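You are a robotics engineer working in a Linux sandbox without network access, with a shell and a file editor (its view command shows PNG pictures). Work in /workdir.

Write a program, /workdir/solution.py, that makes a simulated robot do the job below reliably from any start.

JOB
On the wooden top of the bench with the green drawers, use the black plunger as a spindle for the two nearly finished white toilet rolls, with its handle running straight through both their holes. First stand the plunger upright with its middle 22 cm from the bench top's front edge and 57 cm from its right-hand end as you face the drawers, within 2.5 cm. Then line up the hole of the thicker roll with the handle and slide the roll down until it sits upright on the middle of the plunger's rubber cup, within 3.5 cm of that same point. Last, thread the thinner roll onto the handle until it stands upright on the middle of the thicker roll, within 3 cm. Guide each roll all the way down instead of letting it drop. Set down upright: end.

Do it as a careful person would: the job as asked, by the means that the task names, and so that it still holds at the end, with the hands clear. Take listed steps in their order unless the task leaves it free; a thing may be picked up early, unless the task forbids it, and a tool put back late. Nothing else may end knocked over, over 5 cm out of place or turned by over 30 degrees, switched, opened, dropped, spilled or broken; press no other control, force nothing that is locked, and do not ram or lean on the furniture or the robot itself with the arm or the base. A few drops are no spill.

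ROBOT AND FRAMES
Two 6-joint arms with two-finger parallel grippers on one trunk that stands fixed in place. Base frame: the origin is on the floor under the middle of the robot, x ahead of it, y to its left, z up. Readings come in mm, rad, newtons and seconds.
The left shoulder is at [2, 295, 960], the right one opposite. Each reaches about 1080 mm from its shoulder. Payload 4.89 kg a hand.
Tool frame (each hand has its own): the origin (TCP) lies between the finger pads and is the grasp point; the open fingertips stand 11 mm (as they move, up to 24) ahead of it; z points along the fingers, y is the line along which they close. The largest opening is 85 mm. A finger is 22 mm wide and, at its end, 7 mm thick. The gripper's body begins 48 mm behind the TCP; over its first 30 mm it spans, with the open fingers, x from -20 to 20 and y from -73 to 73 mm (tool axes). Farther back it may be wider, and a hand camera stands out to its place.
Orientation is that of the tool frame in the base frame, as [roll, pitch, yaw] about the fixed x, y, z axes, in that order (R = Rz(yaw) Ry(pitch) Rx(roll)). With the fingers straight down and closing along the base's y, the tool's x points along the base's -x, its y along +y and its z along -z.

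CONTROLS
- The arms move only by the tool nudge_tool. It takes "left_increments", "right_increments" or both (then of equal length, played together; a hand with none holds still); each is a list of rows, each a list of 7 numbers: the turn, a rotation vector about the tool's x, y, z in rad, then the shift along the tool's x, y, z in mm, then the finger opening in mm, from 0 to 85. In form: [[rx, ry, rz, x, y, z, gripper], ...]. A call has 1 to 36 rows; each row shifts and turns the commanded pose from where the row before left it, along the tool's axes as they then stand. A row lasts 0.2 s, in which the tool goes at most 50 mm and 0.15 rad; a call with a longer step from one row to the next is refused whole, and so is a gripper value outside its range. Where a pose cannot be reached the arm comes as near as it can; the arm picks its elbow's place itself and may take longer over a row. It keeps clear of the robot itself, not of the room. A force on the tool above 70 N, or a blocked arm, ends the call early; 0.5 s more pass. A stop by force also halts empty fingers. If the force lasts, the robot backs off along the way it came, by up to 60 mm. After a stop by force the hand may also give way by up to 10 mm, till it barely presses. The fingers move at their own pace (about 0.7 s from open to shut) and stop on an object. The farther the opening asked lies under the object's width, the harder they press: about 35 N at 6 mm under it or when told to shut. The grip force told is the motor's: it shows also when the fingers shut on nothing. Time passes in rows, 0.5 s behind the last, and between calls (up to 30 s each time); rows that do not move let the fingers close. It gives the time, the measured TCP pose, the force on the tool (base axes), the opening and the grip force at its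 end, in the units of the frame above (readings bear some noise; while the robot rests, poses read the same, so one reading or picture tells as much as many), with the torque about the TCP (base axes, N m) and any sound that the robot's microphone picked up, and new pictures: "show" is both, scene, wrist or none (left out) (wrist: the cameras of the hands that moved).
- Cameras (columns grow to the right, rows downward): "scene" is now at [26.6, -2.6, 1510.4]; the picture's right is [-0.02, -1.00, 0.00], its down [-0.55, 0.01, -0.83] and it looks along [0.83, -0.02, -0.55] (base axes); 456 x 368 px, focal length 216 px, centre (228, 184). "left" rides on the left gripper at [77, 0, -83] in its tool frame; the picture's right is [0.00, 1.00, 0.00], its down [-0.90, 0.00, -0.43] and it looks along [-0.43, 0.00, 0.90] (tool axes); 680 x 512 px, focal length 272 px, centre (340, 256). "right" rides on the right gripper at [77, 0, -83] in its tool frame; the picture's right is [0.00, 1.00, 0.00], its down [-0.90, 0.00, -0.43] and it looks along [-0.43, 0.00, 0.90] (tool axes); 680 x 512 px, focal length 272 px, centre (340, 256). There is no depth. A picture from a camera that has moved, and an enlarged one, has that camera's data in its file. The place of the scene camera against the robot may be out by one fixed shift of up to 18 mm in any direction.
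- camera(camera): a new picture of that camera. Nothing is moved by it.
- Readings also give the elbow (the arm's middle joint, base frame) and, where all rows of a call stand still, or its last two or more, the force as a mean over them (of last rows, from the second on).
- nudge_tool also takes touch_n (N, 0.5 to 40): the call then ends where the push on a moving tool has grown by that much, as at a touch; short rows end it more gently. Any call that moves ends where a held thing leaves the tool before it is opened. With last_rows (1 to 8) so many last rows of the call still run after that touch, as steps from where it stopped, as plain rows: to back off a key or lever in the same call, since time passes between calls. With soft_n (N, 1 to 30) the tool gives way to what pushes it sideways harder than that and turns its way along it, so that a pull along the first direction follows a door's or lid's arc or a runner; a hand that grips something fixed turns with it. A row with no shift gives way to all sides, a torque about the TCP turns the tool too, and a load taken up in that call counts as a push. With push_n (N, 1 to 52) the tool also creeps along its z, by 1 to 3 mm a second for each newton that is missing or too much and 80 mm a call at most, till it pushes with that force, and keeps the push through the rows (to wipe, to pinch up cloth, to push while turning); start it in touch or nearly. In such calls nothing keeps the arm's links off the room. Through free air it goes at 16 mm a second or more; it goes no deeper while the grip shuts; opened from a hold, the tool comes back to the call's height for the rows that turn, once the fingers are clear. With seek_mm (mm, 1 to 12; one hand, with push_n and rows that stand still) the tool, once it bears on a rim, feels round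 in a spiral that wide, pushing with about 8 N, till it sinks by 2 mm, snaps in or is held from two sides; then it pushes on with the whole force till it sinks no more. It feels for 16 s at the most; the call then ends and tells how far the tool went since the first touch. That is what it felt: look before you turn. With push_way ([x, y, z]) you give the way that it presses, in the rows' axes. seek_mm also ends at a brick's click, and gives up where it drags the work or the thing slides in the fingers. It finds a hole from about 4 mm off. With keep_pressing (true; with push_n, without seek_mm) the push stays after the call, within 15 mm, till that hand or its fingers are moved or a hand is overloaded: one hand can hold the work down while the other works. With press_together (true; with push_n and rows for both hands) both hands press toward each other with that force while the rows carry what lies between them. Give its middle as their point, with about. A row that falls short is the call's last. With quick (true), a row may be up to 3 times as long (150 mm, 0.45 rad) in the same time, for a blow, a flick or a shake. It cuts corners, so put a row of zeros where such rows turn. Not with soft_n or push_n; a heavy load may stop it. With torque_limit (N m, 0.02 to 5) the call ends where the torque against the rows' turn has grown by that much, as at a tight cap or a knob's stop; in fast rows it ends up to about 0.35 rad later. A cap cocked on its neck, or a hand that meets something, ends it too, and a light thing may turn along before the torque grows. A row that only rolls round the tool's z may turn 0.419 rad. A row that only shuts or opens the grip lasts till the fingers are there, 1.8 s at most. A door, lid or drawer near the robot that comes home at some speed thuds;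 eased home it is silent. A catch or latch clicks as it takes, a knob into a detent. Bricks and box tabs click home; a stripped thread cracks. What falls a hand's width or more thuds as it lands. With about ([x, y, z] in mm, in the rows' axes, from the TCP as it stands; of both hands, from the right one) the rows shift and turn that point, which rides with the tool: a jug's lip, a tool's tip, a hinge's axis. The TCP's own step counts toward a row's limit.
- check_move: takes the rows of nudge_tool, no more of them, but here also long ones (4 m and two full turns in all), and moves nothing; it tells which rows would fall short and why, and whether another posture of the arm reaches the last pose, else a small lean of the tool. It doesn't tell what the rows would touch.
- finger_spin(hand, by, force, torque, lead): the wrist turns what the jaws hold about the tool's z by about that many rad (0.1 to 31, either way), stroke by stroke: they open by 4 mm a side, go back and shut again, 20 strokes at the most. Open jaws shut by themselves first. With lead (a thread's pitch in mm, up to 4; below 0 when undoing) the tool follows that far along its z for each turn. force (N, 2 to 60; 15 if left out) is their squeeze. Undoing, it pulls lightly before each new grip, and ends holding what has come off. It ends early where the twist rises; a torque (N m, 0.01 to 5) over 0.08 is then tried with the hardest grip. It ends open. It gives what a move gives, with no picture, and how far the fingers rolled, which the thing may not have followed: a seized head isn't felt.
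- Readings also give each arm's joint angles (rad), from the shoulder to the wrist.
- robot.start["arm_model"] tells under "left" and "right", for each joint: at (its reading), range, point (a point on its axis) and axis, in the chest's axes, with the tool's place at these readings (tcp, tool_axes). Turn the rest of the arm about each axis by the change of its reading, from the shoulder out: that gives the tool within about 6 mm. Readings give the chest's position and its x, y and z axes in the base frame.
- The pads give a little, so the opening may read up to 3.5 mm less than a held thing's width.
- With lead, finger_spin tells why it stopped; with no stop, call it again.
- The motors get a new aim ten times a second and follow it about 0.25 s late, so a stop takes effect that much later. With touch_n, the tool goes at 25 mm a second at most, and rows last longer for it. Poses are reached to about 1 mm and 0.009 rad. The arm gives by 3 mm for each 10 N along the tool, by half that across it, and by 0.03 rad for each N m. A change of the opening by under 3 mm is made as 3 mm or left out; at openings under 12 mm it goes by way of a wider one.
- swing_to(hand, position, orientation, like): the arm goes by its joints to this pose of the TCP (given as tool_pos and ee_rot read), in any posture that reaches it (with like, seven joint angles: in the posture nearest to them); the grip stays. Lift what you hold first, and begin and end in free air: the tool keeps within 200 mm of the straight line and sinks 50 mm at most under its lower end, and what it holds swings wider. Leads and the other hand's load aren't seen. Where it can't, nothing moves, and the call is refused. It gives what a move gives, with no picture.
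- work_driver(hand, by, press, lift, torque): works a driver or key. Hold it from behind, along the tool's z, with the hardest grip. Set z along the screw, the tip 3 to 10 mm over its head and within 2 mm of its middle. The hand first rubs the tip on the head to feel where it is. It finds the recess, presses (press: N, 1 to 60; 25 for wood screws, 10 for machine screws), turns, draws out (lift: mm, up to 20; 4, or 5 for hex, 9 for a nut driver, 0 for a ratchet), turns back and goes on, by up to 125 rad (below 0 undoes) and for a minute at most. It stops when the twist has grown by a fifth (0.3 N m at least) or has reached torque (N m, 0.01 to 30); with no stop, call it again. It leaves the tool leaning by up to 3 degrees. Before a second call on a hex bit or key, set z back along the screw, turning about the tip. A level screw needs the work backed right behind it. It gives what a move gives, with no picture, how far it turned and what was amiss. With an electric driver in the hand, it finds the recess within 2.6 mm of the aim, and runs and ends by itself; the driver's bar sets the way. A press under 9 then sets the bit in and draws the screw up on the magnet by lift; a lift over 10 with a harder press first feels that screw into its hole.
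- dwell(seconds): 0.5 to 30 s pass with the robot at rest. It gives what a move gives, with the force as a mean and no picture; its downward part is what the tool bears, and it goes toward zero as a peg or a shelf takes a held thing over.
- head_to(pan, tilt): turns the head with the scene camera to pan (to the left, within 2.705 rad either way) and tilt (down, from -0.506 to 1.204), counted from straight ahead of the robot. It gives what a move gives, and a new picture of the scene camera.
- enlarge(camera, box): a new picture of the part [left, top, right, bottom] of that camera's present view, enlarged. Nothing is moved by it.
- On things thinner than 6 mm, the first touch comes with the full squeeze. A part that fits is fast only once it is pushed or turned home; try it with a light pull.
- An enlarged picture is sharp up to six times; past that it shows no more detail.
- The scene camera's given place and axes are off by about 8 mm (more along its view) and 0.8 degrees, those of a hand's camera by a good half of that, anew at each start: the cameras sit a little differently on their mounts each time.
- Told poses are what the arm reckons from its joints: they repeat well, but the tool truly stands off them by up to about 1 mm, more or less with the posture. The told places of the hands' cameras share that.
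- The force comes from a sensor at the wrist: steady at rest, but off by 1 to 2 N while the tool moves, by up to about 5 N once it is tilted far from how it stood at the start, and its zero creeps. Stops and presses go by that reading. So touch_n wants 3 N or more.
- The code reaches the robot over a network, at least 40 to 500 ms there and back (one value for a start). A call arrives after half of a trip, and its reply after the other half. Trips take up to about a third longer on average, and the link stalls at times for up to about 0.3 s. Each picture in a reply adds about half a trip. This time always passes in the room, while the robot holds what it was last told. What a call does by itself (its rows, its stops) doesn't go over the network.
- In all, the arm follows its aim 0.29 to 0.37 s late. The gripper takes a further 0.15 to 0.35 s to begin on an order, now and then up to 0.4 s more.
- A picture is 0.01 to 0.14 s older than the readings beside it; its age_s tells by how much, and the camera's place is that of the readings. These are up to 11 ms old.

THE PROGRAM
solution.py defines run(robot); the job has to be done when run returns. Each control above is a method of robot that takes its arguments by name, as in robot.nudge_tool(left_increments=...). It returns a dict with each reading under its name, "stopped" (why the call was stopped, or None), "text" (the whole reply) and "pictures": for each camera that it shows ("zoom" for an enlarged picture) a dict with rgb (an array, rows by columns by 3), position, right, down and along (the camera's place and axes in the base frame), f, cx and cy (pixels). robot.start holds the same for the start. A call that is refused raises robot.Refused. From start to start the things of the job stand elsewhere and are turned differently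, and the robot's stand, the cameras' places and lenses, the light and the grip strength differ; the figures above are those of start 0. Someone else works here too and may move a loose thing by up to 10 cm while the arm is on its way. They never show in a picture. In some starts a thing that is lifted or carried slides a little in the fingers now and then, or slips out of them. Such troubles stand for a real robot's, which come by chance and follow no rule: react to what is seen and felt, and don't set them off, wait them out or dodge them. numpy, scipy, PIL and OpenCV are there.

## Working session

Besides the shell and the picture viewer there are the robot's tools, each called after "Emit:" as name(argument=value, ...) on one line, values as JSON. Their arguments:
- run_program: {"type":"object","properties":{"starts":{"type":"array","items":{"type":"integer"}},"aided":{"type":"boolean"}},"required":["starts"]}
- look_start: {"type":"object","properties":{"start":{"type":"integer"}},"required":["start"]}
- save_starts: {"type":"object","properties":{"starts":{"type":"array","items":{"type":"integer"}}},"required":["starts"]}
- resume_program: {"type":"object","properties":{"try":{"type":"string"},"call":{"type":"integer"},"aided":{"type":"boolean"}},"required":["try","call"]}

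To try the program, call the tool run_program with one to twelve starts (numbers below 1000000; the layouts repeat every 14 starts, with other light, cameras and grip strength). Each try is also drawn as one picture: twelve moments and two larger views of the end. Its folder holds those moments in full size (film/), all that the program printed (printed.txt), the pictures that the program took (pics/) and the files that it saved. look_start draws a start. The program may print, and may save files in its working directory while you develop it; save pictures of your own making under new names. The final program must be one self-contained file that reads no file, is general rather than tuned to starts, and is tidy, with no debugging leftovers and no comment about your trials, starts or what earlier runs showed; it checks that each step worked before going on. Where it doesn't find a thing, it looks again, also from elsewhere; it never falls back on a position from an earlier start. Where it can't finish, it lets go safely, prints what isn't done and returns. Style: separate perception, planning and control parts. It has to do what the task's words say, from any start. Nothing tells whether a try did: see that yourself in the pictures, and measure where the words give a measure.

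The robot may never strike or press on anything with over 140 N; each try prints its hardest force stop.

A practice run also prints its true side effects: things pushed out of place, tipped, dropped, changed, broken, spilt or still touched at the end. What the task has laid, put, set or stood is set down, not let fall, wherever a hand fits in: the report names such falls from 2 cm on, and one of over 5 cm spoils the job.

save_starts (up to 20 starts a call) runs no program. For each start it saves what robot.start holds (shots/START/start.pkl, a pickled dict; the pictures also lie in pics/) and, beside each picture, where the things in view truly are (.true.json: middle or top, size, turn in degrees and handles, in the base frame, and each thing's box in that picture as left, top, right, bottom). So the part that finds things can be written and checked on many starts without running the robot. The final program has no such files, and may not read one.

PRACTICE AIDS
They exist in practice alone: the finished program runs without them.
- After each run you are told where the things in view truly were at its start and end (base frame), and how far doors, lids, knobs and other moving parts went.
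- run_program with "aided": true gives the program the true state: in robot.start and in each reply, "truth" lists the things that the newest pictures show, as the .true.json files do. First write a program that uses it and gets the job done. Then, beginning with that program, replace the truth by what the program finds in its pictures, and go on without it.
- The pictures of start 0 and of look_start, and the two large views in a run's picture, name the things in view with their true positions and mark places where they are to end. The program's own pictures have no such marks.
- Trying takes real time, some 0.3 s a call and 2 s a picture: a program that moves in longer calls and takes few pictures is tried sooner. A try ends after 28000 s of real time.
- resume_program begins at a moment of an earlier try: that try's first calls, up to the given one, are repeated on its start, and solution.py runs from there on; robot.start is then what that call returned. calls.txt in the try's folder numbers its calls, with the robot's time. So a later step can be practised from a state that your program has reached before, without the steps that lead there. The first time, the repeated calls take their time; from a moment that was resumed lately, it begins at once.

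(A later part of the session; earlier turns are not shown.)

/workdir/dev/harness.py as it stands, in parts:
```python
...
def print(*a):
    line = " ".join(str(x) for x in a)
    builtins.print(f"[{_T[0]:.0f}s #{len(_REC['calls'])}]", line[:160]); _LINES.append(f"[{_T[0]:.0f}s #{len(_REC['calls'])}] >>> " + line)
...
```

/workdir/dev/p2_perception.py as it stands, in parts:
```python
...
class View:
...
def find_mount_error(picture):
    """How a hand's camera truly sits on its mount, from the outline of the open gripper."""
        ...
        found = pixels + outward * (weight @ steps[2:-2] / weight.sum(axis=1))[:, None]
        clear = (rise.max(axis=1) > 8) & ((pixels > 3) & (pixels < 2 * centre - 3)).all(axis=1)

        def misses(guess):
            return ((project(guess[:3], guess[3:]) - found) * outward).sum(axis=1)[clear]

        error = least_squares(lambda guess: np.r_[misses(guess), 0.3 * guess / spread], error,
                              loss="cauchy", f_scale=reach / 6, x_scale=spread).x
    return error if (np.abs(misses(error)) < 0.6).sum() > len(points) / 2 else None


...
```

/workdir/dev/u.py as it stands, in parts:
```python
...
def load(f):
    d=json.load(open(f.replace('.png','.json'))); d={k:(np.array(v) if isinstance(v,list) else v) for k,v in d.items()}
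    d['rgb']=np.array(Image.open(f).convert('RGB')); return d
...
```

Emit:
run_program(starts=[200,201,202,203,204,205,206,207,208,209,210,211])

```text
start 200: the program ran to its end; ended at 351 s after 149 calls; force stops 0; side effects: none; picture: runs/022_start200/film.png
truly, at the start (base frame, mm): plunger middle [796.0, 177.0, 1075.0], turned 21.0 degrees; care bench top [919.0, 600.0, 860.0], turned -90.0 degrees; toilet roll middle [746.0, -252.0, 909.0], turned -46.0 degrees; roll end middle [730.0, -50.0, 910.0], turned 180.0 degrees
truly, at the end (base frame, mm): plunger middle [847.0, -4.0, 1075.0], turned 21.0 degrees; care bench top [919.0, 600.0, 860.0], turned -90.0 degrees; toilet roll middle [845.0, -3.0, 1025.0], turned -30.0 degrees; roll end middle [847.0, -5.0, 1124.0], turned 180.0 degrees
truly, parts that move: main breaker turns from 0 (shut) to 60 (open) degrees: 60 at the start, 60 to 60 on the way, 60 at the end; sanitiser box start button slides from 0 (shut) to 3 (open) mm: -0 at the start, -0 to -0 on the way, -0 at the end; face steamer switch slides from 0 (shut) to 16 (open) mm: 0 at the start, 0 to 0 on the way, 0 at the end; sanitiser box lid turns from 0 (shut) to 105 (open) degrees: -0 at the start, -0 to -0 on the way, -0 at the end; water alarm cover turns from 0 (shut) to 110 (open) degrees: -0 at the start, -0 to -0 on the way, -0 at the end; water alarm test button slides from 0 (shut) to 3 (open) mm: -0 at the start, -0 to -0 on the way, -0 at the end; battery tester test button slides from 0 (shut) to 3 (open) mm: -0 at the start, -0 to -0 on the way, -0 at the end; curling wand switch slides from 0 (shut) to 26 (open) mm: 0 at the start, 0 to 0 on the way, 0 at the end
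Standing the plunger on its spot.
Threading the thicker roll.
Threading the thinner roll.
Done: the plunger stands 3 mm from its spot, with both rolls on it.

start 201: the program ran to its end; ended at 395 s after 175 calls; force stops 0; side effects: none; picture: runs/022_start201/film.png
truly, at the start (base frame, mm): plunger middle [718.0, 287.0, 1075.0], turned -91.0 degrees; care bench top [869.0, 650.0, 860.0], turned -90.0 degrees; toilet roll middle [852.0, -282.0, 909.0], turned 93.0 degrees; roll end middle [680.0, 0.0, 910.0], turned -180.0 degrees
truly, at the end (base frame, mm): plunger middle [798.0, 48.0, 1075.0], turned -107.0 degrees; care bench top [869.0, 650.0, 860.0], turned -90.0 degrees; toilet roll middle [796.0, 45.0, 1025.0], turned 108.0 degrees; roll end middle [799.0, 48.0, 1124.0], turned -165.0 degrees
truly, parts that move: sanitiser box start button slides from 0 (shut) to 3 (open) mm: -0 at the start, -0 to -0 on the way, -0 at the end; face steamer switch slides from 0 (shut) to 16 (open) mm: 0 at the start, 0 to 0 on the way, 0 at the end; curling wand switch slides from 0 (shut) to 26 (open) mm: 0 at the start, 0 to 0 on the way, 0 at the end; sanitiser box lid turns from 0 (shut) to 105 (open) degrees: -0 at the start, -0 to -0 on the way, -0 at the end; water alarm cover turns from 0 (shut) to 110 (open) degrees: -0 at the start, -0 to -0 on the way, -0 at the end; water alarm test button slides from 0 (shut) to 3 (open) mm: -0 at the start, -0 to -0 on the way, -0 at the end; battery tester test button slides from 0 (shut) to 3 (open) mm: -0 at the start, -0 to -0 on the way, -0 at the end; battery tester cover turns from 0 (shut) to 110 (open) degrees: -0 at the start, -0 to -0 on the way, -0 at the end
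Standing the plunger on its spot.
Standing the thicker roll on a free spot.
Threading the thicker roll.
Threading the thinner roll.
Done: the plunger stands 1 mm from its spot, with both rolls on it.

start 202: the program ran to its end; ended at 275 s after 147 calls; force stops 0; side effects: none; picture: runs/022_start202/film.png
truly, at the start (base frame, mm): plunger middle [730.0, 190.0, 1075.0], turned 180.0 degrees; care bench top [869.0, 600.0, 860.0], turned -90.0 degrees; toilet roll middle [823.0, -232.0, 909.0], turned 107.0 degrees; roll end middle [680.0, -50.0, 910.0], turned 180.0 degrees
truly, at the end (base frame, mm): plunger middle [799.0, -1.0, 1075.0], turned 165.0 degrees; care bench top [869.0, 600.0, 860.0], turned -90.0 degrees; toilet roll middle [799.0, -3.0, 1025.0], turned 151.0 degrees; roll end middle [799.0, -2.0, 1124.0], turned 180.0 degrees
truly, parts that move: sanitiser box start button slides from 0 (shut) to 3 (open) mm: -0 at the start, -0 to -0 on the way, -0 at the end; face steamer switch slides from 0 (shut) to 16 (open) mm: 0 at the start, 0 to 0 on the way, 0 at the end; sanitiser box lid turns from 0 (shut) to 105 (open) degrees: -0 at the start, -0 to -0 on the way, -0 at the end; water alarm cover turns from 0 (shut) to 110 (open) degrees: -0 at the start, -0 to -0 on the way, -0 at the end; water alarm test button slides from 0 (shut) to 3 (open) mm: -0 at the start, -0 to -0 on the way, -0 at the end; battery tester test button slides from 0 (shut) to 3 (open) mm: -0 at the start, -0 to -0 on the way, -0 at the end; battery tester cover turns from 0 (shut) to 110 (open) degrees: -0 at the start, -0 to -0 on the way, -0 at the end; curling wand switch slides from 0 (shut) to 26 (open) mm: 0 at the start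, 0 to 0 on the way, 0 at the end
Standing the plunger on its spot.
Threading the thicker roll.
Threading the thinner roll.
Done: the plunger stands 1 mm from its spot, with both rolls on it.

start 203: the program ran to its end; ended at 436 s after 226 calls; force stops 0; side effects: none; picture: runs/022_start203/film.png
truly, at the start (base frame, mm): plunger middle [730.0, 240.0, 1075.0], turned 180.0 degrees; care bench top [869.0, 650.0, 860.0], turned -90.0 degrees; toilet roll middle [672.0, -338.0, 909.0], turned 96.0 degrees; roll end middle [680.0, 0.0, 910.0], turned 180.0 degrees
truly, at the end (base frame, mm): plunger middle [801.0, 51.0, 1075.0], turned 165.0 degrees; care bench top [869.0, 650.0, 860.0], turned -90.0 degrees; toilet roll middle [800.0, 51.0, 1025.0], turned 128.0 degrees; roll end middle [801.0, 51.0, 1124.0], turned -172.0 degrees
truly, parts that move: sanitiser box start button slides from 0 (shut) to 3 (open) mm: -0 at the start, -0 to -0 on the way, -0 at the end; face steamer switch slides from 0 (shut) to 16 (open) mm: 0 at the start, 0 to 0 on the way, 0 at the end; curling wand switch slides from 0 (shut) to 26 (open) mm: 0 at the start, 0 to 0 on the way, 0 at the end; sanitiser box lid turns from 0 (shut) to 105 (open) degrees: -0 at the start, -0 to -0 on the way, -0 at the end; water alarm cover turns from 0 (shut) to 110 (open) degrees: -0 at the start, -0 to -0 on the way, -0 at the end; water alarm test button slides from 0 (shut) to 3 (open) mm: -0 at the start, -0 to -0 on the way, -0 at the end; battery tester test button slides from 0 (shut) to 3 (open) mm: -0 at the start, -0 to -0 on the way, -0 at the end; gifts drawer slides from 0 (shut) to 350 (open) mm: 0 at the start, 0 to 0 on the way, 0 at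 the end
Standing the plunger on its spot.
Threading the thicker roll.
Setback: the thicker roll is no longer where it was.
Threading the thicker roll.
Threading the thinner roll.
Setback: the thinner roll has slipped out of the fingers.
Threading the thinner roll.
Setback: the thinner roll has slipped out of the fingers.
Threading the thinner roll.
Done: the plunger stands 2 mm from its spot, with both rolls on it.

start 204: the program ran to its end; ended at 353 s after 150 calls; force stops 0; side effects: none; picture: runs/022_start204/film.png
truly, at the start (base frame, mm): plunger middle [780.0, 190.0, 1075.0], turned -180.0 degrees; care bench top [919.0, 600.0, 860.0], turned -90.0 degrees; toilet roll middle [856.0, -283.0, 909.0], turned -68.0 degrees; roll end middle [746.0, -63.0, 910.0], turned -91.0 degrees
truly, at the end (base frame, mm): plunger middle [850.0, 0.0, 1075.0], turned 165.0 degrees; care bench top [919.0, 600.0, 860.0], turned -90.0 degrees; toilet roll middle [850.0, 0.0, 1025.0], turned -6.0 degrees; roll end middle [850.0, 0.0, 1124.0], turned -92.0 degrees
truly, parts that move: sanitiser box start button slides from 0 (shut) to 3 (open) mm: -0 at the start, -0 to -0 on the way, -0 at the end; face steamer switch slides from 0 (shut) to 16 (open) mm: 0 at the start, 0 to 0 on the way, 0 at the end; sanitiser box lid turns from 0 (shut) to 105 (open) degrees: -0 at the start, -0 to -0 on the way, -0 at the end; water alarm cover turns from 0 (shut) to 110 (open) degrees: -0 at the start, -0 to -0 on the way, -0 at the end; water alarm test button slides from 0 (shut) to 3 (open) mm: -0 at the start, -0 to -0 on the way, -0 at the end; curling wand switch slides from 0 (shut) to 26 (open) mm: 0 at the start, 0 to 0 on the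 way, 0 at the end; battery tester test button slides from 0 (shut) to 3 (open) mm: -0 at the start, -0 to -0 on the way, -0 at the end; gifts drawer slides from 0 (shut) to 350 (open) mm: 0 at the start, 0 to 0 on the way, 0 at the end
Standing the plunger on its spot.
Threading the thicker roll.
Threading the thinner roll.
Done: the plunger stands 3 mm from its spot, with both rolls on it.

start 205: the program ran to its end; ended at 367 s after 206 calls; force stops 0; side effects: none; picture: runs/022_start205/film.png
truly, at the start (base frame, mm): plunger middle [730.0, 240.0, 1075.0], turned 180.0 degrees; care bench top [869.0, 650.0, 860.0], turned -90.0 degrees; toilet roll middle [651.0, -247.0, 909.0], turned 91.0 degrees; roll end middle [668.0, -1.0, 910.0], turned -43.0 degrees
truly, at the end (base frame, mm): plunger middle [802.0, 48.0, 1075.0], turned 165.0 degrees; care bench top [869.0, 650.0, 860.0], turned -90.0 degrees; toilet roll middle [802.0, 48.0, 1025.0], turned 128.0 degrees; roll end middle [802.0, 49.0, 1124.0], turned -27.0 degrees
truly, parts that move: sanitiser box start button slides from 0 (shut) to 3 (open) mm: -0 at the start, -0 to -0 on the way, -0 at the end; face steamer switch slides from 0 (shut) to 16 (open) mm: 0 at the start, 0 to 0 on the way, 0 at the end; sanitiser box lid turns from 0 (shut) to 105 (open) degrees: -0 at the start, -0 to -0 on the way, -0 at the end; water alarm cover turns from 0 (shut) to 110 (open) degrees: -0 at the start, -0 to -0 on the way, -0 at the end; water alarm test button slides from 0 (shut) to 3 (open) mm: -0 at the start, -0 to -0 on the way, -0 at the end; curling wand switch slides from 0 (shut) to 26 (open) mm: 0 at the start, 0 to 0 on the way, 0 at the end; battery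 tester test button slides from 0 (shut) to 3 (open) mm: -0 at the start, -0 to -0 on the way, -0 at the end; gifts drawer slides from 0 (shut) to 350 (open) mm: 0 at the start, 0 to 0 on the way, 0 at the end
The left camera couldn't be calibrated; its told place is used.
Standing the plunger on its spot.
The left camera couldn't be calibrated; its told place is used.
Threading the thicker roll.
Setback: the thicker roll is no longer where it was.
The left camera couldn't be calibrated; its told place is used.
Threading the thicker roll.
The left camera couldn't be calibrated; its told place is used.
Threading the thinner roll.
The left camera couldn't be calibrated; its told place is used.
Done: the plunger stands 3 mm from its spot, with both rolls on it.

start 206: the program ran to its end; ended at 391 s after 207 calls; force stops 0; side effects: none; picture: runs/022_start206/film.png
truly, at the start (base frame, mm): plunger middle [730.0, 290.0, 1075.0], turned 180.0 degrees; care bench top [869.0, 700.0, 860.0], turned -90.0 degrees; toilet roll middle [634.0, -250.0, 909.0], turned -90.0 degrees; roll end middle [680.0, 50.0, 910.0], turned 180.0 degrees
truly, at the end (base frame, mm): plunger middle [800.0, 96.0, 1075.0], turned 165.0 degrees; care bench top [869.0, 700.0, 860.0], turned -90.0 degrees; toilet roll middle [801.0, 95.0, 1025.0], turned -60.0 degrees; roll end middle [801.0, 97.0, 1124.0], turned -179.0 degrees
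truly, parts that move: sanitiser box start button slides from 0 (shut) to 3 (open) mm: -0 at the start, -0 to -0 on the way, -0 at the end; face steamer switch slides from 0 (shut) to 16 (open) mm: 0 at the start, 0 to 0 on the way, 0 at the end; sanitiser box lid turns from 0 (shut) to 105 (open) degrees: -0 at the start, -0 to -0 on the way, -0 at the end; water alarm cover turns from 0 (shut) to 110 (open) degrees: -0 at the start, -0 to -0 on the way, -0 at the end; water alarm test button slides from 0 (shut) to 3 (open) mm: -0 at the start, -0 to -0 on the way, -0 at the end; curling wand switch slides from 0 (shut) to 26 (open) mm: 0 at the start, 0 to 0 on the way, 0 at the end; battery tester test button slides from 0 (shut) to 3 (open) mm: -0 at the start, -0 to -0 on the way, -0 at the end; gifts drawer slides from 0 (shut) to 350 (open) mm: 0 at the start, 0 to 0 on the way, 0 at the end
Standing the plunger on its spot.
Threading the thicker roll.
Threading the thinner roll.
Setback: it isn't clear how the thinner roll sits in the fingers.
Setback: it isn't clear how the thinner roll sits in the fingers.
Threading the thinner roll.
Done: the plunger stands 2 mm from its spot, with both rolls on it.

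start 207: the program ran to its end; ended at 346 s after 178 calls; force stops 0; side effects: none; picture: runs/022_start207/film.png
truly, at the start (base frame, mm): plunger middle [782.0, 171.0, 1075.0], turned -68.0 degrees; care bench top [919.0, 600.0, 860.0], turned -90.0 degrees; toilet roll middle [721.0, -214.0, 909.0], turned -110.0 degrees; roll end middle [730.0, -50.0, 910.0], turned 180.0 degrees
truly, at the end (base frame, mm): plunger middle [841.0, -11.0, 1075.0], turned -68.0 degrees; care bench top [919.0, 600.0, 860.0], turned -90.0 degrees; toilet roll middle [840.0, -8.0, 1025.0], turned -93.0 degrees; roll end middle [840.0, -14.0, 1124.0], turned -178.0 degrees
truly, parts that move: sanitiser box start button slides from 0 (shut) to 3 (open) mm: -0 at the start, -0 to -0 on the way, -0 at the end; face steamer switch slides from 0 (shut) to 16 (open) mm: 0 at the start, 0 to 0 on the way, 0 at the end; sanitiser box lid turns from 0 (shut) to 105 (open) degrees: -0 at the start, -0 to -0 on the way, -0 at the end; water alarm cover turns from 0 (shut) to 110 (open) degrees: -0 at the start, -0 to -0 on the way, -0 at the end; water alarm test button slides from 0 (shut) to 3 (open) mm: -0 at the start, -0 to -0 on the way, -0 at the end; battery tester test button slides from 0 (shut) to 3 (open) mm: -0 at the start, -0 to -0 on the way, -0 at the end; curling wand switch slides from 0 (shut) to 26 (open) mm: 0 at the start, 0 to 0 on the way, 0 at the end; gifts drawer slides from 0 (shut) to 350 (open) mm: 0 at the start, 0 to 0 on the way, 0 at the end
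The right camera couldn't be calibrated; its told place is used.
Standing the plunger on its spot.
The right camera couldn't be calibrated; its told place is used.
Threading the thicker roll.
The right camera couldn't be calibrated; its told place is used.
Threading the thinner roll.
The right camera couldn't be calibrated; its told place is used.
Done: the plunger stands 4 mm from its spot, with both rolls on it.

start 208: the program ran to its end; ended at 288 s after 143 calls; force stops 0; side effects: none; picture: runs/022_start208/film.png
truly, at the start (base frame, mm): plunger middle [730.0, 140.0, 1075.0], turned 180.0 degrees; care bench top [869.0, 550.0, 860.0], turned -90.0 degrees; toilet roll middle [664.0, -281.0, 909.0], turned -92.0 degrees; roll end middle [674.0, -91.0, 910.0], turned 61.0 degrees; battery middle [760.0, 340.0, 885.0], turned 180.0 degrees; battery middle [760.0, 390.0, 885.0], turned 180.0 degrees
truly, at the end (base frame, mm): plunger middle [797.0, -52.0, 1075.0], turned 166.0 degrees; care bench top [869.0, 550.0, 860.0], turned -90.0 degrees; toilet roll middle [799.0, -52.0, 1025.0], turned -76.0 degrees; roll end middle [796.0, -54.0, 1124.0], turned 61.0 degrees; water jug middle [760.0, -430.0, 925.0], turned -90.0 degrees; face steamer switch middle [965.0, -460.0, 875.0], slid to 0.0 (shut 0.0, open 16.0); face steamer middle [1030.0, -420.0, 955.0], turned -90.0 degrees
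truly, parts that move: sanitiser box start button slides from 0 (shut) to 3 (open) mm: -0 at the start, -0 to -0 on the way, -0 at the end; face steamer switch slides from 0 (shut) to 16 (open) mm: 0 at the start, 0 to 0 on the way, 0 at the end; curling wand switch slides from 0 (shut) to 26 (open) mm: 0 at the start, 0 to 0 on the way, 0 at the end; sanitiser box lid turns from 0 (shut) to 105 (open) degrees: -0 at the start, -0 to -0 on the way, -0 at the end; water alarm cover turns from 0 (shut) to 110 (open) degrees: -0 at the start, -0 to -0 on the way, -0 at the end; water alarm test button slides from 0 (shut) to 3 (open) mm: -0 at the start, -0 to -0 on the way, -0 at the end; battery tester test button slides from 0 (shut) to 3 (open) mm: -0 at the start, -0 to -0 on the way, -0 at the end; battery tester cover turns from 0 (shut) to 110 (open) degrees: -0 at the start, -0 to -0 on the way, -0 at the end
Standing the plunger on its spot.
Threading the thicker roll.
Threading the thinner roll.
Done: the plunger stands 4 mm from its spot, with both rolls on it.

start 209: the program ran to its end; ended at 273 s after 149 calls; force stops 0; side effects: none; picture: runs/022_start209/film.png
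truly, at the start (base frame, mm): plunger middle [716.0, 176.0, 1075.0], turned -85.0 degrees; care bench top [869.0, 600.0, 860.0], turned -90.0 degrees; toilet roll middle [835.0, -263.0, 909.0], turned -9.0 degrees; roll end middle [680.0, -50.0, 910.0], turned 180.0 degrees; battery middle [760.0, 390.0, 885.0], turned 180.0 degrees
truly, at the end (base frame, mm): plunger middle [798.0, -1.0, 1075.0], turned -85.0 degrees; care bench top [869.0, 600.0, 860.0], turned -90.0 degrees; toilet roll middle [794.0, -1.0, 1025.0], turned 60.0 degrees; roll end middle [796.0, 0.0, 1124.0], turned 178.0 degrees
truly, parts that move: sanitiser box start button slides from 0 (shut) to 3 (open) mm: -0 at the start, -0 to -0 on the way, -0 at the end; face steamer switch slides from 0 (shut) to 16 (open) mm: 0 at the start, 0 to 0 on the way, 0 at the end; sanitiser box lid turns from 0 (shut) to 105 (open) degrees: -0 at the start, -0 to -0 on the way, -0 at the end; water alarm cover turns from 0 (shut) to 110 (open) degrees: -0 at the start, -0 to -0 on the way, -0 at the end; water alarm test button slides from 0 (shut) to 3 (open) mm: -0 at the start, -0 to -0 on the way, -0 at the end; battery tester test button slides from 0 (shut) to 3 (open) mm: -0 at the start, -0 to -0 on the way, -0 at the end; curling wand switch slides from 0 (shut) to 26 (open) mm: 0 at the start, 0 to 0 on the way, 0 at the end; gifts drawer slides from 0 (shut) to 350 (open) mm: 0 at the start, 0 to 0 on the way, 0 at the end
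Standing the plunger on its spot.
Threading the thicker roll.
Threading the thinner roll.
Done: the plunger stands 2 mm from its spot, with both rolls on it.

start 210: the program ran to its end; ended at 431 s after 187 calls; force stops 0; side effects: none; picture: runs/022_start210/film.png
truly, at the start (base frame, mm): plunger middle [721.0, 256.0, 1075.0], turned 92.0 degrees; care bench top [869.0, 600.0, 860.0], turned -90.0 degrees; toilet roll middle [706.0, -263.0, 909.0], turned 135.0 degrees; roll end middle [664.0, -40.0, 910.0], turned 138.0 degrees
truly, at the end (base frame, mm): plunger middle [799.0, -3.0, 1075.0], turned 69.0 degrees; care bench top [869.0, 600.0, 860.0], turned -90.0 degrees; toilet roll middle [799.0, -2.0, 1025.0], turned 149.0 degrees; roll end middle [797.0, -3.0, 1124.0], turned 140.0 degrees
truly, parts that move: sanitiser box start button slides from 0 (shut) to 3 (open) mm: -0 at the start, -0 to -0 on the way, -0 at the end; face steamer switch slides from 0 (shut) to 16 (open) mm: 0 at the start, 0 to 0 on the way, 0 at the end; curling wand switch slides from 0 (shut) to 26 (open) mm: 0 at the start, 0 to 0 on the way, 0 at the end; sanitiser box lid turns from 0 (shut) to 105 (open) degrees: -0 at the start, -0 to -0 on the way, -0 at the end; water alarm cover turns from 0 (shut) to 110 (open) degrees: -0 at the start, -0 to -0 on the way, -0 at the end; water alarm test button slides from 0 (shut) to 3 (open) mm: -0 at the start, -0 to -0 on the way, -0 at the end; battery tester test button slides from 0 (shut) to 3 (open) mm: -0 at the start, -0 to -0 on the way, -0 at the end; battery tester cover turns from 0 (shut) to 110 (open) degrees: -0 at the start, -0 to -0 on the way, -0 at the end
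Standing the plunger on its spot.
The plunger has slid down in the fingers.
Threading the thicker roll.
Threading the thinner roll.
Setback: the thinner roll has slipped out of the fingers.
Threading the thinner roll.
Done: the plunger stands 1 mm from its spot, with both rolls on it.

start 211: the program ran to its end; ended at 362 s after 179 calls; force stops 0; side effects: none; picture: runs/022_start211/film.png
truly, at the start (base frame, mm): plunger middle [718.0, 189.0, 1075.0], turned 84.0 degrees; care bench top [869.0, 600.0, 860.0], turned -90.0 degrees; toilet roll middle [625.0, -212.0, 909.0], turned -32.0 degrees; roll end middle [662.0, -45.0, 910.0], turned -42.0 degrees; battery middle [760.0, 390.0, 885.0], turned 180.0 degrees
truly, at the end (base frame, mm): plunger middle [800.0, 2.0, 1075.0], turned 84.0 degrees; care bench top [869.0, 600.0, 860.0], turned -90.0 degrees; toilet roll middle [798.0, 1.0, 1025.0], turned -9.0 degrees; roll end middle [798.0, 2.0, 1124.0], turned -42.0 degrees
truly, parts that move: sanitiser box start button slides from 0 (shut) to 3 (open) mm: -0 at the start, -0 to -0 on the way, -0 at the end; face steamer switch slides from 0 (shut) to 16 (open) mm: 0 at the start, 0 to 0 on the way, 0 at the end; sanitiser box lid turns from 0 (shut) to 105 (open) degrees: -0 at the start, -0 to -0 on the way, -0 at the end; water alarm cover turns from 0 (shut) to 110 (open) degrees: -0 at the start, -0 to -0 on the way, -0 at the end; water alarm test button slides from 0 (shut) to 3 (open) mm: -0 at the start, -0 to -0 on the way, -0 at the end; battery tester test button slides from 0 (shut) to 3 (open) mm: -0 at the start, -0 to -0 on the way, -0 at the end; curling wand switch slides from 0 (shut) to 26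 (open) mm: 0 at the start, 0 to 0 on the way, 0 at the end; gifts drawer slides from 0 (shut) to 350 (open) mm: 0 at the start, 0 to 0 on the way, 0 at the end
Standing the plunger on its spot.
Threading the thicker roll.
Setback: the thicker roll is no longer where it was.
Threading the thicker roll.
Threading the thinner roll.
Done: the plunger stands 1 mm from its spot, with both rolls on it.
```

```bash
cd /workdir; cp solution.py dev/solution_v1_12of12.py; ls runs/022_start207 runs/022_start207/pics | head -40; head -20 runs/022_start207/calls.txt | cut -c1-160; head -14 runs/022_start205/calls.txt | cut -c1-160
```

```text
runs/022_start207:
calls.txt
film
film.png
pics
printed.txt
solution.py

runs/022_start207/pics:
000_left.json
000_left.png
000_right.json
000_right.png
000_scene.json
000_scene.png
002_left.json
002_left.png
005_right.json
005_right.png
007_right.json
007_right.png
009_right.json
009_right.png
012_right.json
012_right.png
014_right.json
014_right.png
017_left.json
017_left.png
019_left.json
019_left.png
022_right.json
022_right.png
024_right.json
024_right.png
031_left.json
031_left.png
034_left.json
034_left.png
036_left.json
1 3.6 s nudge_tool
2 3.8 s camera
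3 7.6 s nudge_tool
4 7.8 s camera
5 9.4 s nudge_tool
6 9.7 s camera
7 11.6 s nudge_tool
8 11.8 s camera
9 15.3 s nudge_tool
10 15.6 s camera
11 19.1 s nudge_tool
12 19.3 s camera
13 22.9 s nudge_tool
14 23.2 s camera
15 26.6 s nudge_tool
16 26.9 s camera
17 33.7 s nudge_tool
18 33.9 s camera
19 36.7 s nudge_tool
20 36.9 s camera
1 3.5 s nudge_tool
2 3.6 s camera
3 5.2 s nudge_tool
4 5.3 s camera
5 7.0 s nudge_tool
6 7.1 s camera
7 10.6 s nudge_tool
8 10.7 s camera
9 14.2 s nudge_tool
10 14.3 s camera
11 17.6 s nudge_tool
12 17.7 s camera
13 21.0 s nudge_tool
14 21.1 s camera
```

```bash
cd /workdir; cat dev/mont.py; python3 dev/mont.py 3 520 runs/022_start207/pics/002_left.png runs/022_start207/pics/005_right.png runs/022_start207/pics/007_right.png runs/022_start205/pics/002_left.png runs/022_start205/pics/004_left.png runs/022_start205/pics/008_right.png; cat runs/022_start207/pics/005_right.json; ls runs/022_start205/pics | head -16
```

```text
import sys,glob
from PIL import Image, ImageDraw
def mont(fs,out='/workdir/pics/m.png',cols=3,w=600):
    h=int(w*512/680); rows=(len(fs)+cols-1)//cols
    M=Image.new('RGB',(w*cols,h*rows))
    for i,f in enumerate(fs):
        im=Image.open(f).convert('RGB') if isinstance(f,str) else Image.fromarray(f)
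        s=min(w/im.size[0],h/im.size[1]); im=im.resize((int(im.size[0]*s),int(im.size[1]*s)),Image.LANCZOS)
        if isinstance(f,str): ImageDraw.Draw(im).text((3,3),f.split('/')[-1],fill=(255,0,0))
        M.paste(im,(w*(i%cols),h*(i//cols)))
    M.save(out)
if __name__=='__main__':
    mont(sys.argv[3:],cols=int(sys.argv[1]),w=int(sys.argv[2]))
{"position": [419.0, -265.9, 1364.4], "right": [0.0022, 1.0, -0.0034], "down": [0.078, 0.0032, 0.9969], "along": [0.9969, -0.0025, -0.0781], "f": 272.0, "cx": 340.0, "cy": 256.0, "age_s": 0.046}000_left.json
000_left.png
000_right.json
000_right.png
000_scene.json
000_scene.png
002_left.json
002_left.png
005_left.json
005_left.png
007_left.json
007_left.png
010_right.json
010_right.png
012_right.json
012_right.pngTraceback (most recent call last):
  File "/workdir/dev/mont.py", line 13, in <module>
    mont(sys.argv[3:],cols=int(sys.argv[1]),w=int(sys.argv[2]))
    ~~~~^^^^^^^^^^^^^^^^^^^^^^^^^^^^^^^^^^^^^^^^^^^^^^^^^^^^^^^
  File "/workdir/dev/mont.py", line 7, in mont
    im=Image.open(f).convert('RGB') if isinstance(f,str) else Image.fromarray(f)
       ~~~~~~~~~~^^^
    fp = builtins.open(filename, "rb")
FileNotFoundError: [Errno 2] No such file or directory: 'runs/022_start205/pics/004_left.png'
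```

View /workdir/pics/m.png

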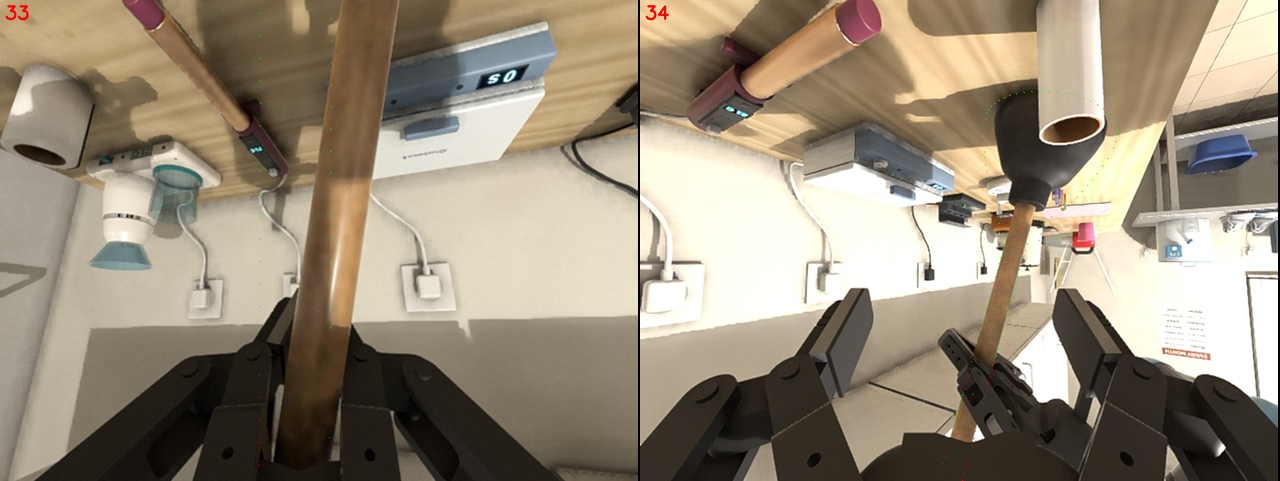

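```bash
cd /workdir; python3 dev/mont.py 3 520 runs/022_start207/pics/002_left.png runs/022_start207/pics/005_right.png runs/022_start207/pics/007_right.png runs/022_start205/pics/002_left.png runs/022_start205/pics/005_left.png runs/022_start205/pics/010_right.png
```

```text
(no output)
```

View /workdir/pics/m.png

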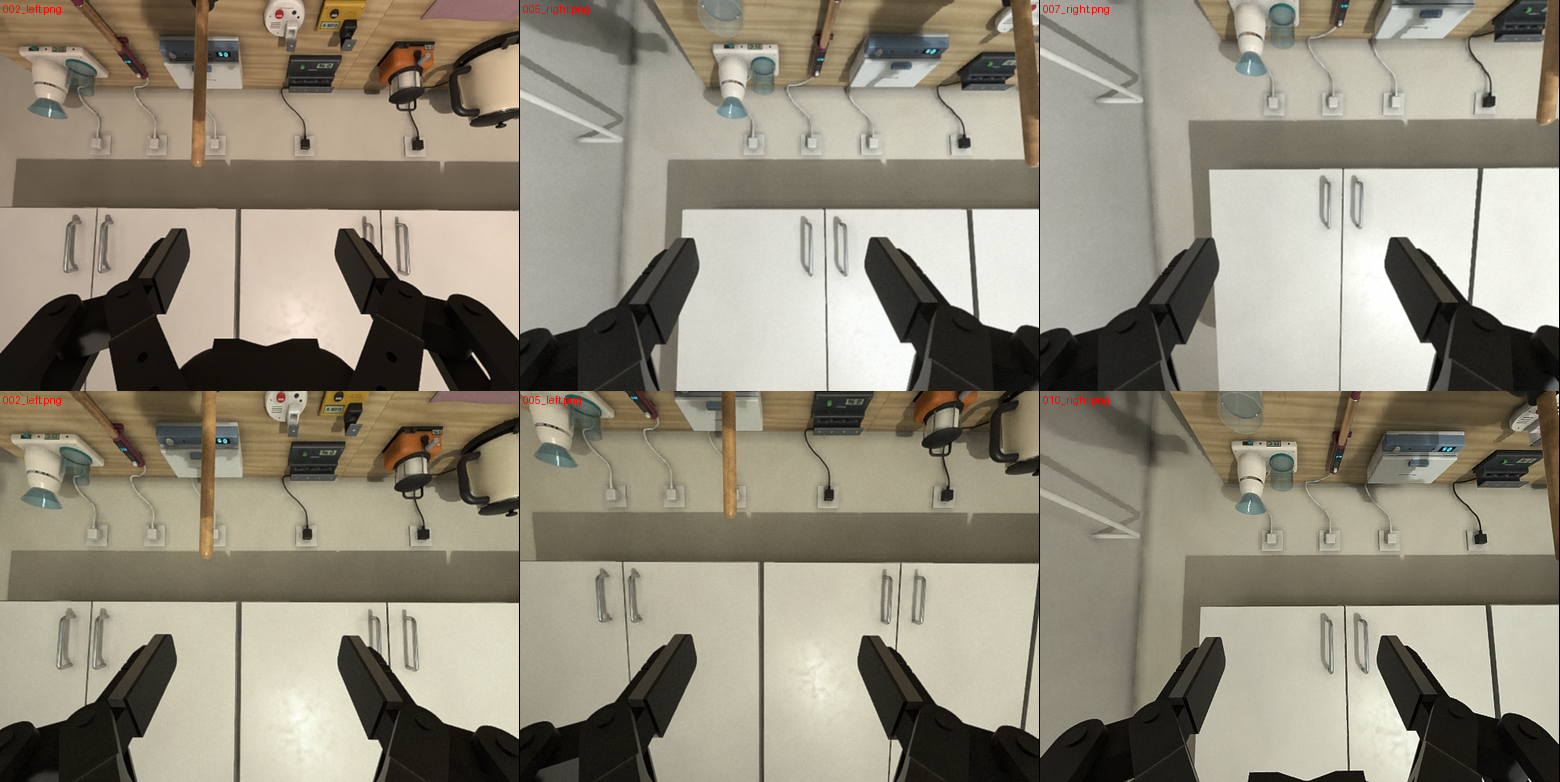

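```bash
cd /workdir/dev; cat load.py; cat gm.py; ls ../shots | head -50; ls ../runs | wc -l
```

```text
import pickle,glob,sys,time
DEBUG=[]
def LOG(tag,**kw): DEBUG.append((tag,kw))
for f in sorted(glob.glob('/workdir/dev/p[1-5]_*.py')): exec(compile(open(f).read(),f,'exec'))
np.set_printoptions(linewidth=220,suppress=True,precision=2)
SURV=sorted(glob.glob('/workdir/runs/00[89]*/survey.pkl'))
def true_bench(T): b=T['care bench']['top']; return np.array([b[0]-289,b[1]-1170,860.])
NAMES={PLUNGER:'plunger',THICK_ROLL:'toilet roll',THIN_ROLL:'roll end'}
def survey_views(f):
    D=pickle.load(open(f,'rb'));O=D['out'];T={t['name']:t for t in D['start']['truth']}
    E={'right':find_mount_error(O[6]['pic']),'left':find_mount_error(O[12]['pic'])}
    return D,T,E,[View(o['pic'],E[o['hand']]).blocked_by(placed(hand_balls(85),Pose(o['p'],o['R']))) for o in O]
from ba import *
from scipy.ndimage import map_coordinates
np.set_printoptions(linewidth=200,suppress=True,precision=2)
res=pickle.load(open('ba.pkl','rb'))
a=np.radians(25.5); Rm=np.array([[0,-np.cos(a),-np.sin(a)],[1,0,0],[0,-np.sin(a),np.cos(a)]]); pm=np.array([77,0,-82.65])
data=[]
for f in sorted(glob.glob('/workdir/runs/00[89]*/survey.pkl')):
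    D=pickle.load(open(f,'rb'));x=res[f,0]
    for o,k in((D['out'][6],x[:6]),(D['out'][12],x[8:14])): data.append((cv2.GaussianBlur(o['pic']['rgb'].astype(np.float32).mean(2),(0,0),0.6),k.copy(),o['gap'],f))
def pr(P,k):
    X=(P-pm-Rm@k[:3])@(Rm@Rotation.from_rotvec(k[3:6]/1000).as_matrix()); return np.stack([340+272*X[...,0]/X[...,2],256+272*X[...,1]/X[...,2]],-1)
# initial segments from the start13 right picture (2x crop coords, right finger), with guessed x planes
k0=data[6][1].copy();print(data[6][3]); k0[0]+=0.5
def bp(u,v,axis,val):
    r=Rm@Rotation.from_rotvec(k0[3:]/1000).as_matrix()@np.array([(u/2-340)/272,(v/2+280-256)/272,1]);c=pm+Rm@k0[:3];return c+r*(val-c[axis])/r[axis]
S=np.array([[bp(905,50,0,10),bp(932,50,0,10)],
 [bp(955,279,1,42.55),bp(890,138,1,42.55)],
 [bp(886,103,1,42.55),bp(895,62,1,42.55)],
 [bp(1146,242,0,6.5),bp(1190,254,0,6.5)],
 [bp(1310,293,0,13.5),bp(1345,328,0,13.5)],
 [bp(793,364,0,19.5),bp(832,364,0,19.5)],
 [bp(710,382,0,19.5),bp(762,367,0,19.5)],
 ])
S=np.array([[10,44.7,9.2,10,50.1,9.2],[-10.6,42.55,-26.1,-10.6,42.55,3.9],[-2.85,42.55,10.7,7.8,42.55,10.6],[7.1,63.3,-32,7.3,68,-33.8],[12.5,73.3,-41.8,12.5,72.9,-45.7],[10.7,9.35,-48.7,10.7,12.9,-48.7],[10.6,1.5,-50.3,10.6,5.35,-49.3],[11.5,14.9,-50,17.5,13.9,-53.5]]).reshape(-1,2,3)
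t=np.linspace(0,1,7)[:,None]
def pts(S):
    P=S[:,0,None]*(1-t)+S[:,1,None]*t; T=np.broadcast_to((S[:,1]-S[:,0])[:,None],P.shape)
    P=P.reshape(-1,3);T=T.reshape(-1,3);m=np.array([1,-1,1]);return np.r_[P,P*m],np.r_[T,-T*m]
def meas(g,S,k,r):
    P,T=pts(S);uv=pr(P,k);d=pr(P+T*.01,k)-uv;d/=np.linalg.norm(d,axis=1,keepdims=True);n=np.c_[d[:,1],-d[:,0]]
    s=np.arange(-r-1,r+1.01,.25);q=uv[:,None]+n[:,None]*s[None,:,None]
    v=map_coordinates(g,[q[...,1]-.5,q[...,0]-.5],order=3,mode='nearest');dv=v[:,4:]-v[:,:-4];i=dv.argmax(1)
    w=np.clip(dv-0.6*dv.max(1,keepdims=True),0,None)*(abs(np.arange(dv.shape[1])-i[:,None])<6)
    off=(w*s[2:-2]).sum(1)/(w.sum(1)+1e-9)
    return uv+n*off[:,None],n,(dv.max(1)>10)&(uv[:,0]>3)&(uv[:,0]<677)&(uv[:,1]<508)
def rho(e,c): return np.sign(e)*c*np.sqrt(np.log1p((e/c)**2))
def fit1(g,S,k,prior,sig,rs=(12,12,8,5,3,3)):
    for r in rs:
        m,n,ok=meas(g,S,k,r);P,_=pts(S)
        k=least_squares(lambda k:np.r_[rho(((pr(P,k)-m)*n).sum(1)[ok],r/6)/.3,(k-prior)/sig],k).x
    return k
K=np.array([fit1(g,S,k,k,np.array([2,2,2,2,2,2])) for g,k,_,_ in data]);B=np.array([d[1] for d in data]);S0=S.copy()
for it in range(3):
    Ms=[meas(d[0],S,k,3) for d,k in zip(data,K)]
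    def fun(x):
        S=x[:S0.size].reshape(S0.shape);K=x[S0.size:].reshape(-1,6);P,_=pts(S)
        e=[rho(((pr(P,k)-m)*n).sum(1)[ok],.5)/.6 for k,(m,n,ok) in zip(K,Ms)]
        return np.r_[np.concatenate(e),((K-B)/[1.6,1,1,1.5,1.5,1]).ravel(),(S-S0).ravel()/2,(S[1:3,:,1]-42.55).ravel()/.1]
    x=least_squares(fun,np.r_[S.ravel(),K.ravel()],max_nfev=40).x;S=x[:S0.size].reshape(S0.shape);K=x[S0.size:].reshape(-1,6)
print(S.reshape(-1,6))
Dd=[]
for d,k in zip(data,K):
    k2=fit1(d[0],S,k,np.zeros(6),np.array([4,4,4,6,6,6]),(3,3));m,n,ok=meas(d[0],S,k2,3);e=((pr(pts(S)[0],k2)-m)*n).sum(1)[ok]
    print(d[2],ok.sum(),round(np.median(abs(e)),2),k2,k2-d[1]);Dd.append(k2-d[1])
print(np.mean(Dd,0),np.std(Dd,0));pickle.dump((S,K),open('gm.pkl','wb'))
0
1
10
11
12
13
2
3
4
5
6
7
8
9
101
```

```bash
cd /workdir/dev; cat > t30.py <<'EOF'
import sys,glob,json,os,re
import numpy as np
from PIL import Image
src=open('p1_geometry.py').read()+open('p2_perception.py').read()
src=src.replace("    return error if (np.abs(misses(error)) < 0.6).sum() > len(points) / 2 else None","    return error, (np.abs(misses(error)) < 0.6).sum(), clear.sum(), ((pixels > 3) & (pixels < 2 * centre - 3)).all(axis=1).sum(), found, pixels")
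LOG=lambda *a,**k:None
exec(src)
np.set_printoptions(suppress=True,precision=2,linewidth=200)
def pic(f):
    d=json.load(open(f[:-4]+'.json')); d['rgb']=np.array(Image.open(f).convert('RGB')); return d
if __name__=='__main__':
    seen=set()
    for run in sorted(glob.glob('../runs/0[12]*_start*')):
        s=run.split('start')[1]
        if s in seen or int(run.split('/')[-1][:3])<11: continue
        seen.add(s)
        for hand in('left','right'):
            fs=[f for f in sorted(glob.glob(run+f'/pics/*_{hand}.png')) if '000_' not in f]
            if not fs: continue
            e,good,clear,inside,*_=find_mount_error(pic(fs[0]))
            print(s,hand,e[:3],np.degrees(e[3:]),good,clear,inside,'FAIL' if good<=56 else '')
EOF
python3 t30.py
```

```text
1 left [ 4.5   1.16 10.4 ] [-0.23  0.3  -0.36] 74 78 78 
1 right [5.03 3.4  5.09] [-0.09  0.08 -0.02] 89 96 105 
2 left [ 5.85 -0.44  4.95] [0.17 0.14 0.65] 88 95 98 
2 right [  1.3    3.9  -11.18] [ 0.21 -0.35  0.03] 94 108 112 
3 left [ -1.31   3.03 -10.48] [ 0.13 -0.14  0.08] 98 106 112 
3 right [-1.78 -2.07  2.98] [-0.18  0.28  0.02] 93 98 104 
4 left [ 5.52 -3.09 -0.47] [ 0.18 -0.06 -0.14] 93 98 108 
4 right [ 0.5   3.   -5.13] [0.28 0.13 0.48] 99 104 112 
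5 left [2.35 2.81 7.76] [ 0.6  -0.09 -0.17] 82 88 91 
5 right [ 0.33 -0.22  1.14] [ 0.57  0.3  -0.15] 97 101 111 
8 left [-0.41  5.47  5.11] [ 0.25  0.19 -0.21] 83 90 99 
8 right [-1.03  0.21 -0.29] [-0.12 -0.07 -0.43] 98 102 112 
13 left [ 3.27  4.37 -8.88] [0.19 0.24 0.  ] 98 107 112 
13 right [-2.13  1.74  1.59] [-0.04 -0.09 -0.47] 95 99 109 
6 left [  3.85  -0.83 -10.91] [ 0.07 -0.42  0.04] 97 106 112 
6 right [-0.91 -1.42  1.5 ] [-0.39 -0.01  0.37] 97 102 111 
7 left [-0.95  0.37 -1.76] [ 0.14 -0.05 -0.03] 98 103 112 
7 right [ 0.42 -0.02 -6.87] [ 0.19 -0.06  0.33] 100 104 112 
10 left [-1.56  1.25 -9.02] [ 0.13  0.55 -0.29] 99 106 112 
10 right [ 0.07 -0.02  4.33] [-0.    0.13  0.28] 87 91 99 
11 left [ 2.53 -0.97 -0.12] [-0.07 -0.28  0.06] 98 102 112 
11 right [-3.07  0.11  1.92] [ 0.15 -0.33 -0.04] 92 96 106 
12 left [-1.34 -0.9  -2.58] [ 0.27 -0.02  0.06] 98 102 112 
12 right [3.98 3.45 8.68] [ 1.01  0.08 -0.11] 81 87 88 
9 left [-1.1   2.74 11.3 ] [ 0.1  -0.23 -0.13] 76 80 80 
9 right [-3.46 -2.71 -5.07] [-0.13  0.12  0.06] 96 103 112 
0 left [4.32 0.98 2.59] [ 0.    0.35 -0.18] 91 96 105 
0 right [ 0.2  -0.69 -0.88] [-0.68 -0.34 -0.3 ] 98 102 112 
14 left [-1.11  0.27  4.19] [ 0.03  0.15 -0.27] 89 94 101 
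14 right [ 3.73 -0.18 -2.75] [-0.33 -0.03 -0.5 ] 98 103 112 
15 left [-2.89  3.58  0.76] [ 0.11 -0.04  0.12] 94 100 109 
15 right [-0.46  0.84 -0.87] [-0.2   0.16 -0.35] 98 103 112 
16 left [-2.85 -2.59 -7.46] [ 0.03 -0.04 -0.44] 98 104 112 
16 right [3.29 0.68 0.52] [ 0.24  0.41 -0.29] 90 97 107 
17 left [0.98 1.17 0.87] [ 0.3  -0.19  0.48] 98 102 112 
17 right [-0.04 -1.72  1.5 ] [ 0.14 -0.29 -0.09] 96 102 109 
19 left [ 4.75 -5.72 -0.87] [ 0.49 -0.42 -0.28] 95 101 103 
19 right [-2.84 -0.13 -0.83] [-0.08  0.36 -0.21] 98 102 112 
20 left [-1.62 -1.71  4.38] [ 0.01 -0.18 -0.21] 87 93 95 
20 right [ 0.91  3.24 -6.28] [-0.07  0.7  -0.44] 98 106 112 
22 left [ 1.52 -3.26  1.54] [ 0.24  0.06 -0.  ] 94 100 104 
22 right [ 0.04  3.83 -0.69] [-0.26  0.23  0.54] 99 104 112 
25 left [-2.04  0.38  2.22] [ 0.33 -0.26 -0.37] 93 97 107 
25 right [-3.11 -1.   -3.38] [-0.2   0.04 -0.25] 97 103 112 
100 left [-1.25  2.47 -6.02] [-0.05 -0.03  0.59] 98 106 112 
100 right [ 6.69 -0.56 -0.63] [-0.07  0.16  0.03] 90 97 106 
101 left [-1.16  1.98 -2.53] [ 0.15 -0.1  -0.15] 98 104 112 
101 right [-2.27  0.47 -9.21] [-0.2  -0.19  0.39] 99 105 112 
102 left [ 0.55  0.36 -7.38] [-0.17  0.07 -0.47] 100 104 112 
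102 right [  1.63   1.46 -10.76] [-0.03  0.35 -0.15] 97 106 112 
103 left [-1.15  2.18  0.18] [-0.06  0.32  0.21] 97 103 112 
103 right [ 5.27 -1.95 -6.37] [-0.08  0.15 -0.26] 97 103 112 
104 left [ -1.6    0.96 -11.28] [-0.02 -0.15 -0.2 ] 99 106 112 
104 right [ 0.69  2.53 -4.23] [ 0.11 -0.13  0.26] 99 104 112 
105 left [1.69 4.48 0.84] [ 0.27 -0.05  0.54] 95 104 112 
105 right [ 0.18  0.41 -6.51] [ 0.55  0.07 -0.4 ] 98 104 112 
106 left [  0.3    3.71 -11.14] [-0.66  0.28 -0.11] 100 108 112 
106 right [ 0.45 -3.29  5.28] [-0.17  0.23 -0.3 ] 79 82 83 
107 left [-0.42  5.85 -1.76] [-0.56  0.01 -0.28] 98 106 112 
107 right [-3.43 -0.26  7.7 ] [-0.09  0.07  0.01] 82 87 87 
108 left [-3.51  0.26 -0.96] [-0.64  0.72  0.52] 96 104 112 
108 right [ 2.83 -0.57  4.05] [-0.22  0.2   0.06] 88 94 101 
109 left [ 0.23  0.7  -0.99] [ 0.26  0.08 -0.14] 98 102 112 
109 right [  2.72   0.78 -11.23] [-0.05  0.2   0.26] 93 106 112 
110 left [ 0.72  2.02 -4.09] [0.06 0.08 0.45] 99 104 112 
110 right [ 0.6  -2.09 -3.5 ] [0.52 0.31 0.01] 98 102 112 
111 left [-3.77  4.28 -9.59] [-0.14 -0.25 -0.53] 97 107 112 
111 right [-1.64  1.16 -1.2 ] [-0.03 -0.1  -0.01] 97 103 112 
200 left [-3.41  0.1  -8.04] [-0.28 -0.25 -0.25] 99 105 112 
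200 right [-0.33  0.7  -7.52] [ 0.21  0.2  -0.28] 99 104 112 
201 left [ 1.41  2.1  -4.29] [ 0.06  0.29 -0.18] 97 104 112 
201 right [2.4  4.26 5.76] [0.12 0.01 0.07] 88 91 101 
202 left [0.49 2.79 1.92] [ 0.2  -0.59 -0.33] 96 100 110 
202 right [-3.22  2.75 -7.18] [-0.09  0.21  0.01] 98 104 112 
203 left [ 1.24 -3.61  4.88] [-0.05 -0.13  0.12] 79 83 83 
203 right [-4.29  0.46 -4.4 ] [0.2  0.07 0.02] 97 104 112 
204 left [ 2.55 -2.84 -8.29] [-0.11 -0.41 -0.42] 98 104 112 
204 right [-0.68  2.13 -1.49] [-0.33 -0.33 -0.45] 97 104 112 
205 left [ 1.44 -2.32 10.22] [ 0.11 -0.2  -0.37] 52 56 56 FAIL
205 right [-2.32 -3.78  3.19] [0.56 0.72 0.35] 86 89 90 
206 left [  1.23   1.46 -10.12] [ 0.09 -0.13  0.08] 99 106 112 
206 right [-6.19 -0.34 -9.48] [0.16 0.18 0.16] 97 104 112 
207 left [-2.02  3.02 -1.99] [-0.02  0.13 -0.05] 99 104 112 
207 right [-1.44  1.17 13.38] [-0.02  0.15  0.21] 52 56 56 FAIL
208 left [ 3.16 -4.06  0.55] [ 1.02  0.02 -0.25] 92 97 98 
208 right [ 1.68 -0.57  3.88] [-0.22  0.29 -0.1 ] 89 95 103 
209 left [-0.34  0.99 -3.63] [-0.12 -0.13  0.26] 97 104 112 
209 right [-1.92 -3.36 -3.49] [-0.51 -0.   -0.5 ] 98 102 112 
210 left [-3.09 -0.95  1.81] [ 0.42 -0.02 -0.12] 92 98 105 
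210 right [-1.79 -1.49 -0.19] [-0.11 -0.1   0.39] 98 102 112 
211 left [-4.6  -2.64 -1.69] [-0.6  -0.05  0.15] 97 103 112 
211 right [  1.08  -3.99 -11.29] [ 0.19  0.2  -0.25] 93 104 112 
```

```bash
cd /workdir/dev; cat > t31.py <<'EOF'
from t30 import *
out=[]
for f in ['../runs/022_start207/pics/005_right.png','../runs/022_start205/pics/002_left.png','../runs/022_start207/pics/002_left.png']:
    p=pic(f); e,good,clear,inside,found,pixels=find_mount_error(p)
    im=(255*(p['rgb']/255.)**0.55).astype(np.uint8)
    im=cv2.resize(im[280:,340:],None,fx=2.3,fy=2.3,interpolation=cv2.INTER_CUBIC)
    for u,v in pixels: cv2.circle(im,(int((u+.5-340)*2.3),int((v+.5-280)*2.3)),2,(255,0,0),-1)
    out.append(im)
Image.fromarray(np.vstack([np.hstack(out[:2]),np.hstack([out[2],out[2]*0])])).save('../pics/m.png')
EOF
python3 t31.py
```

```text
(no output)
```

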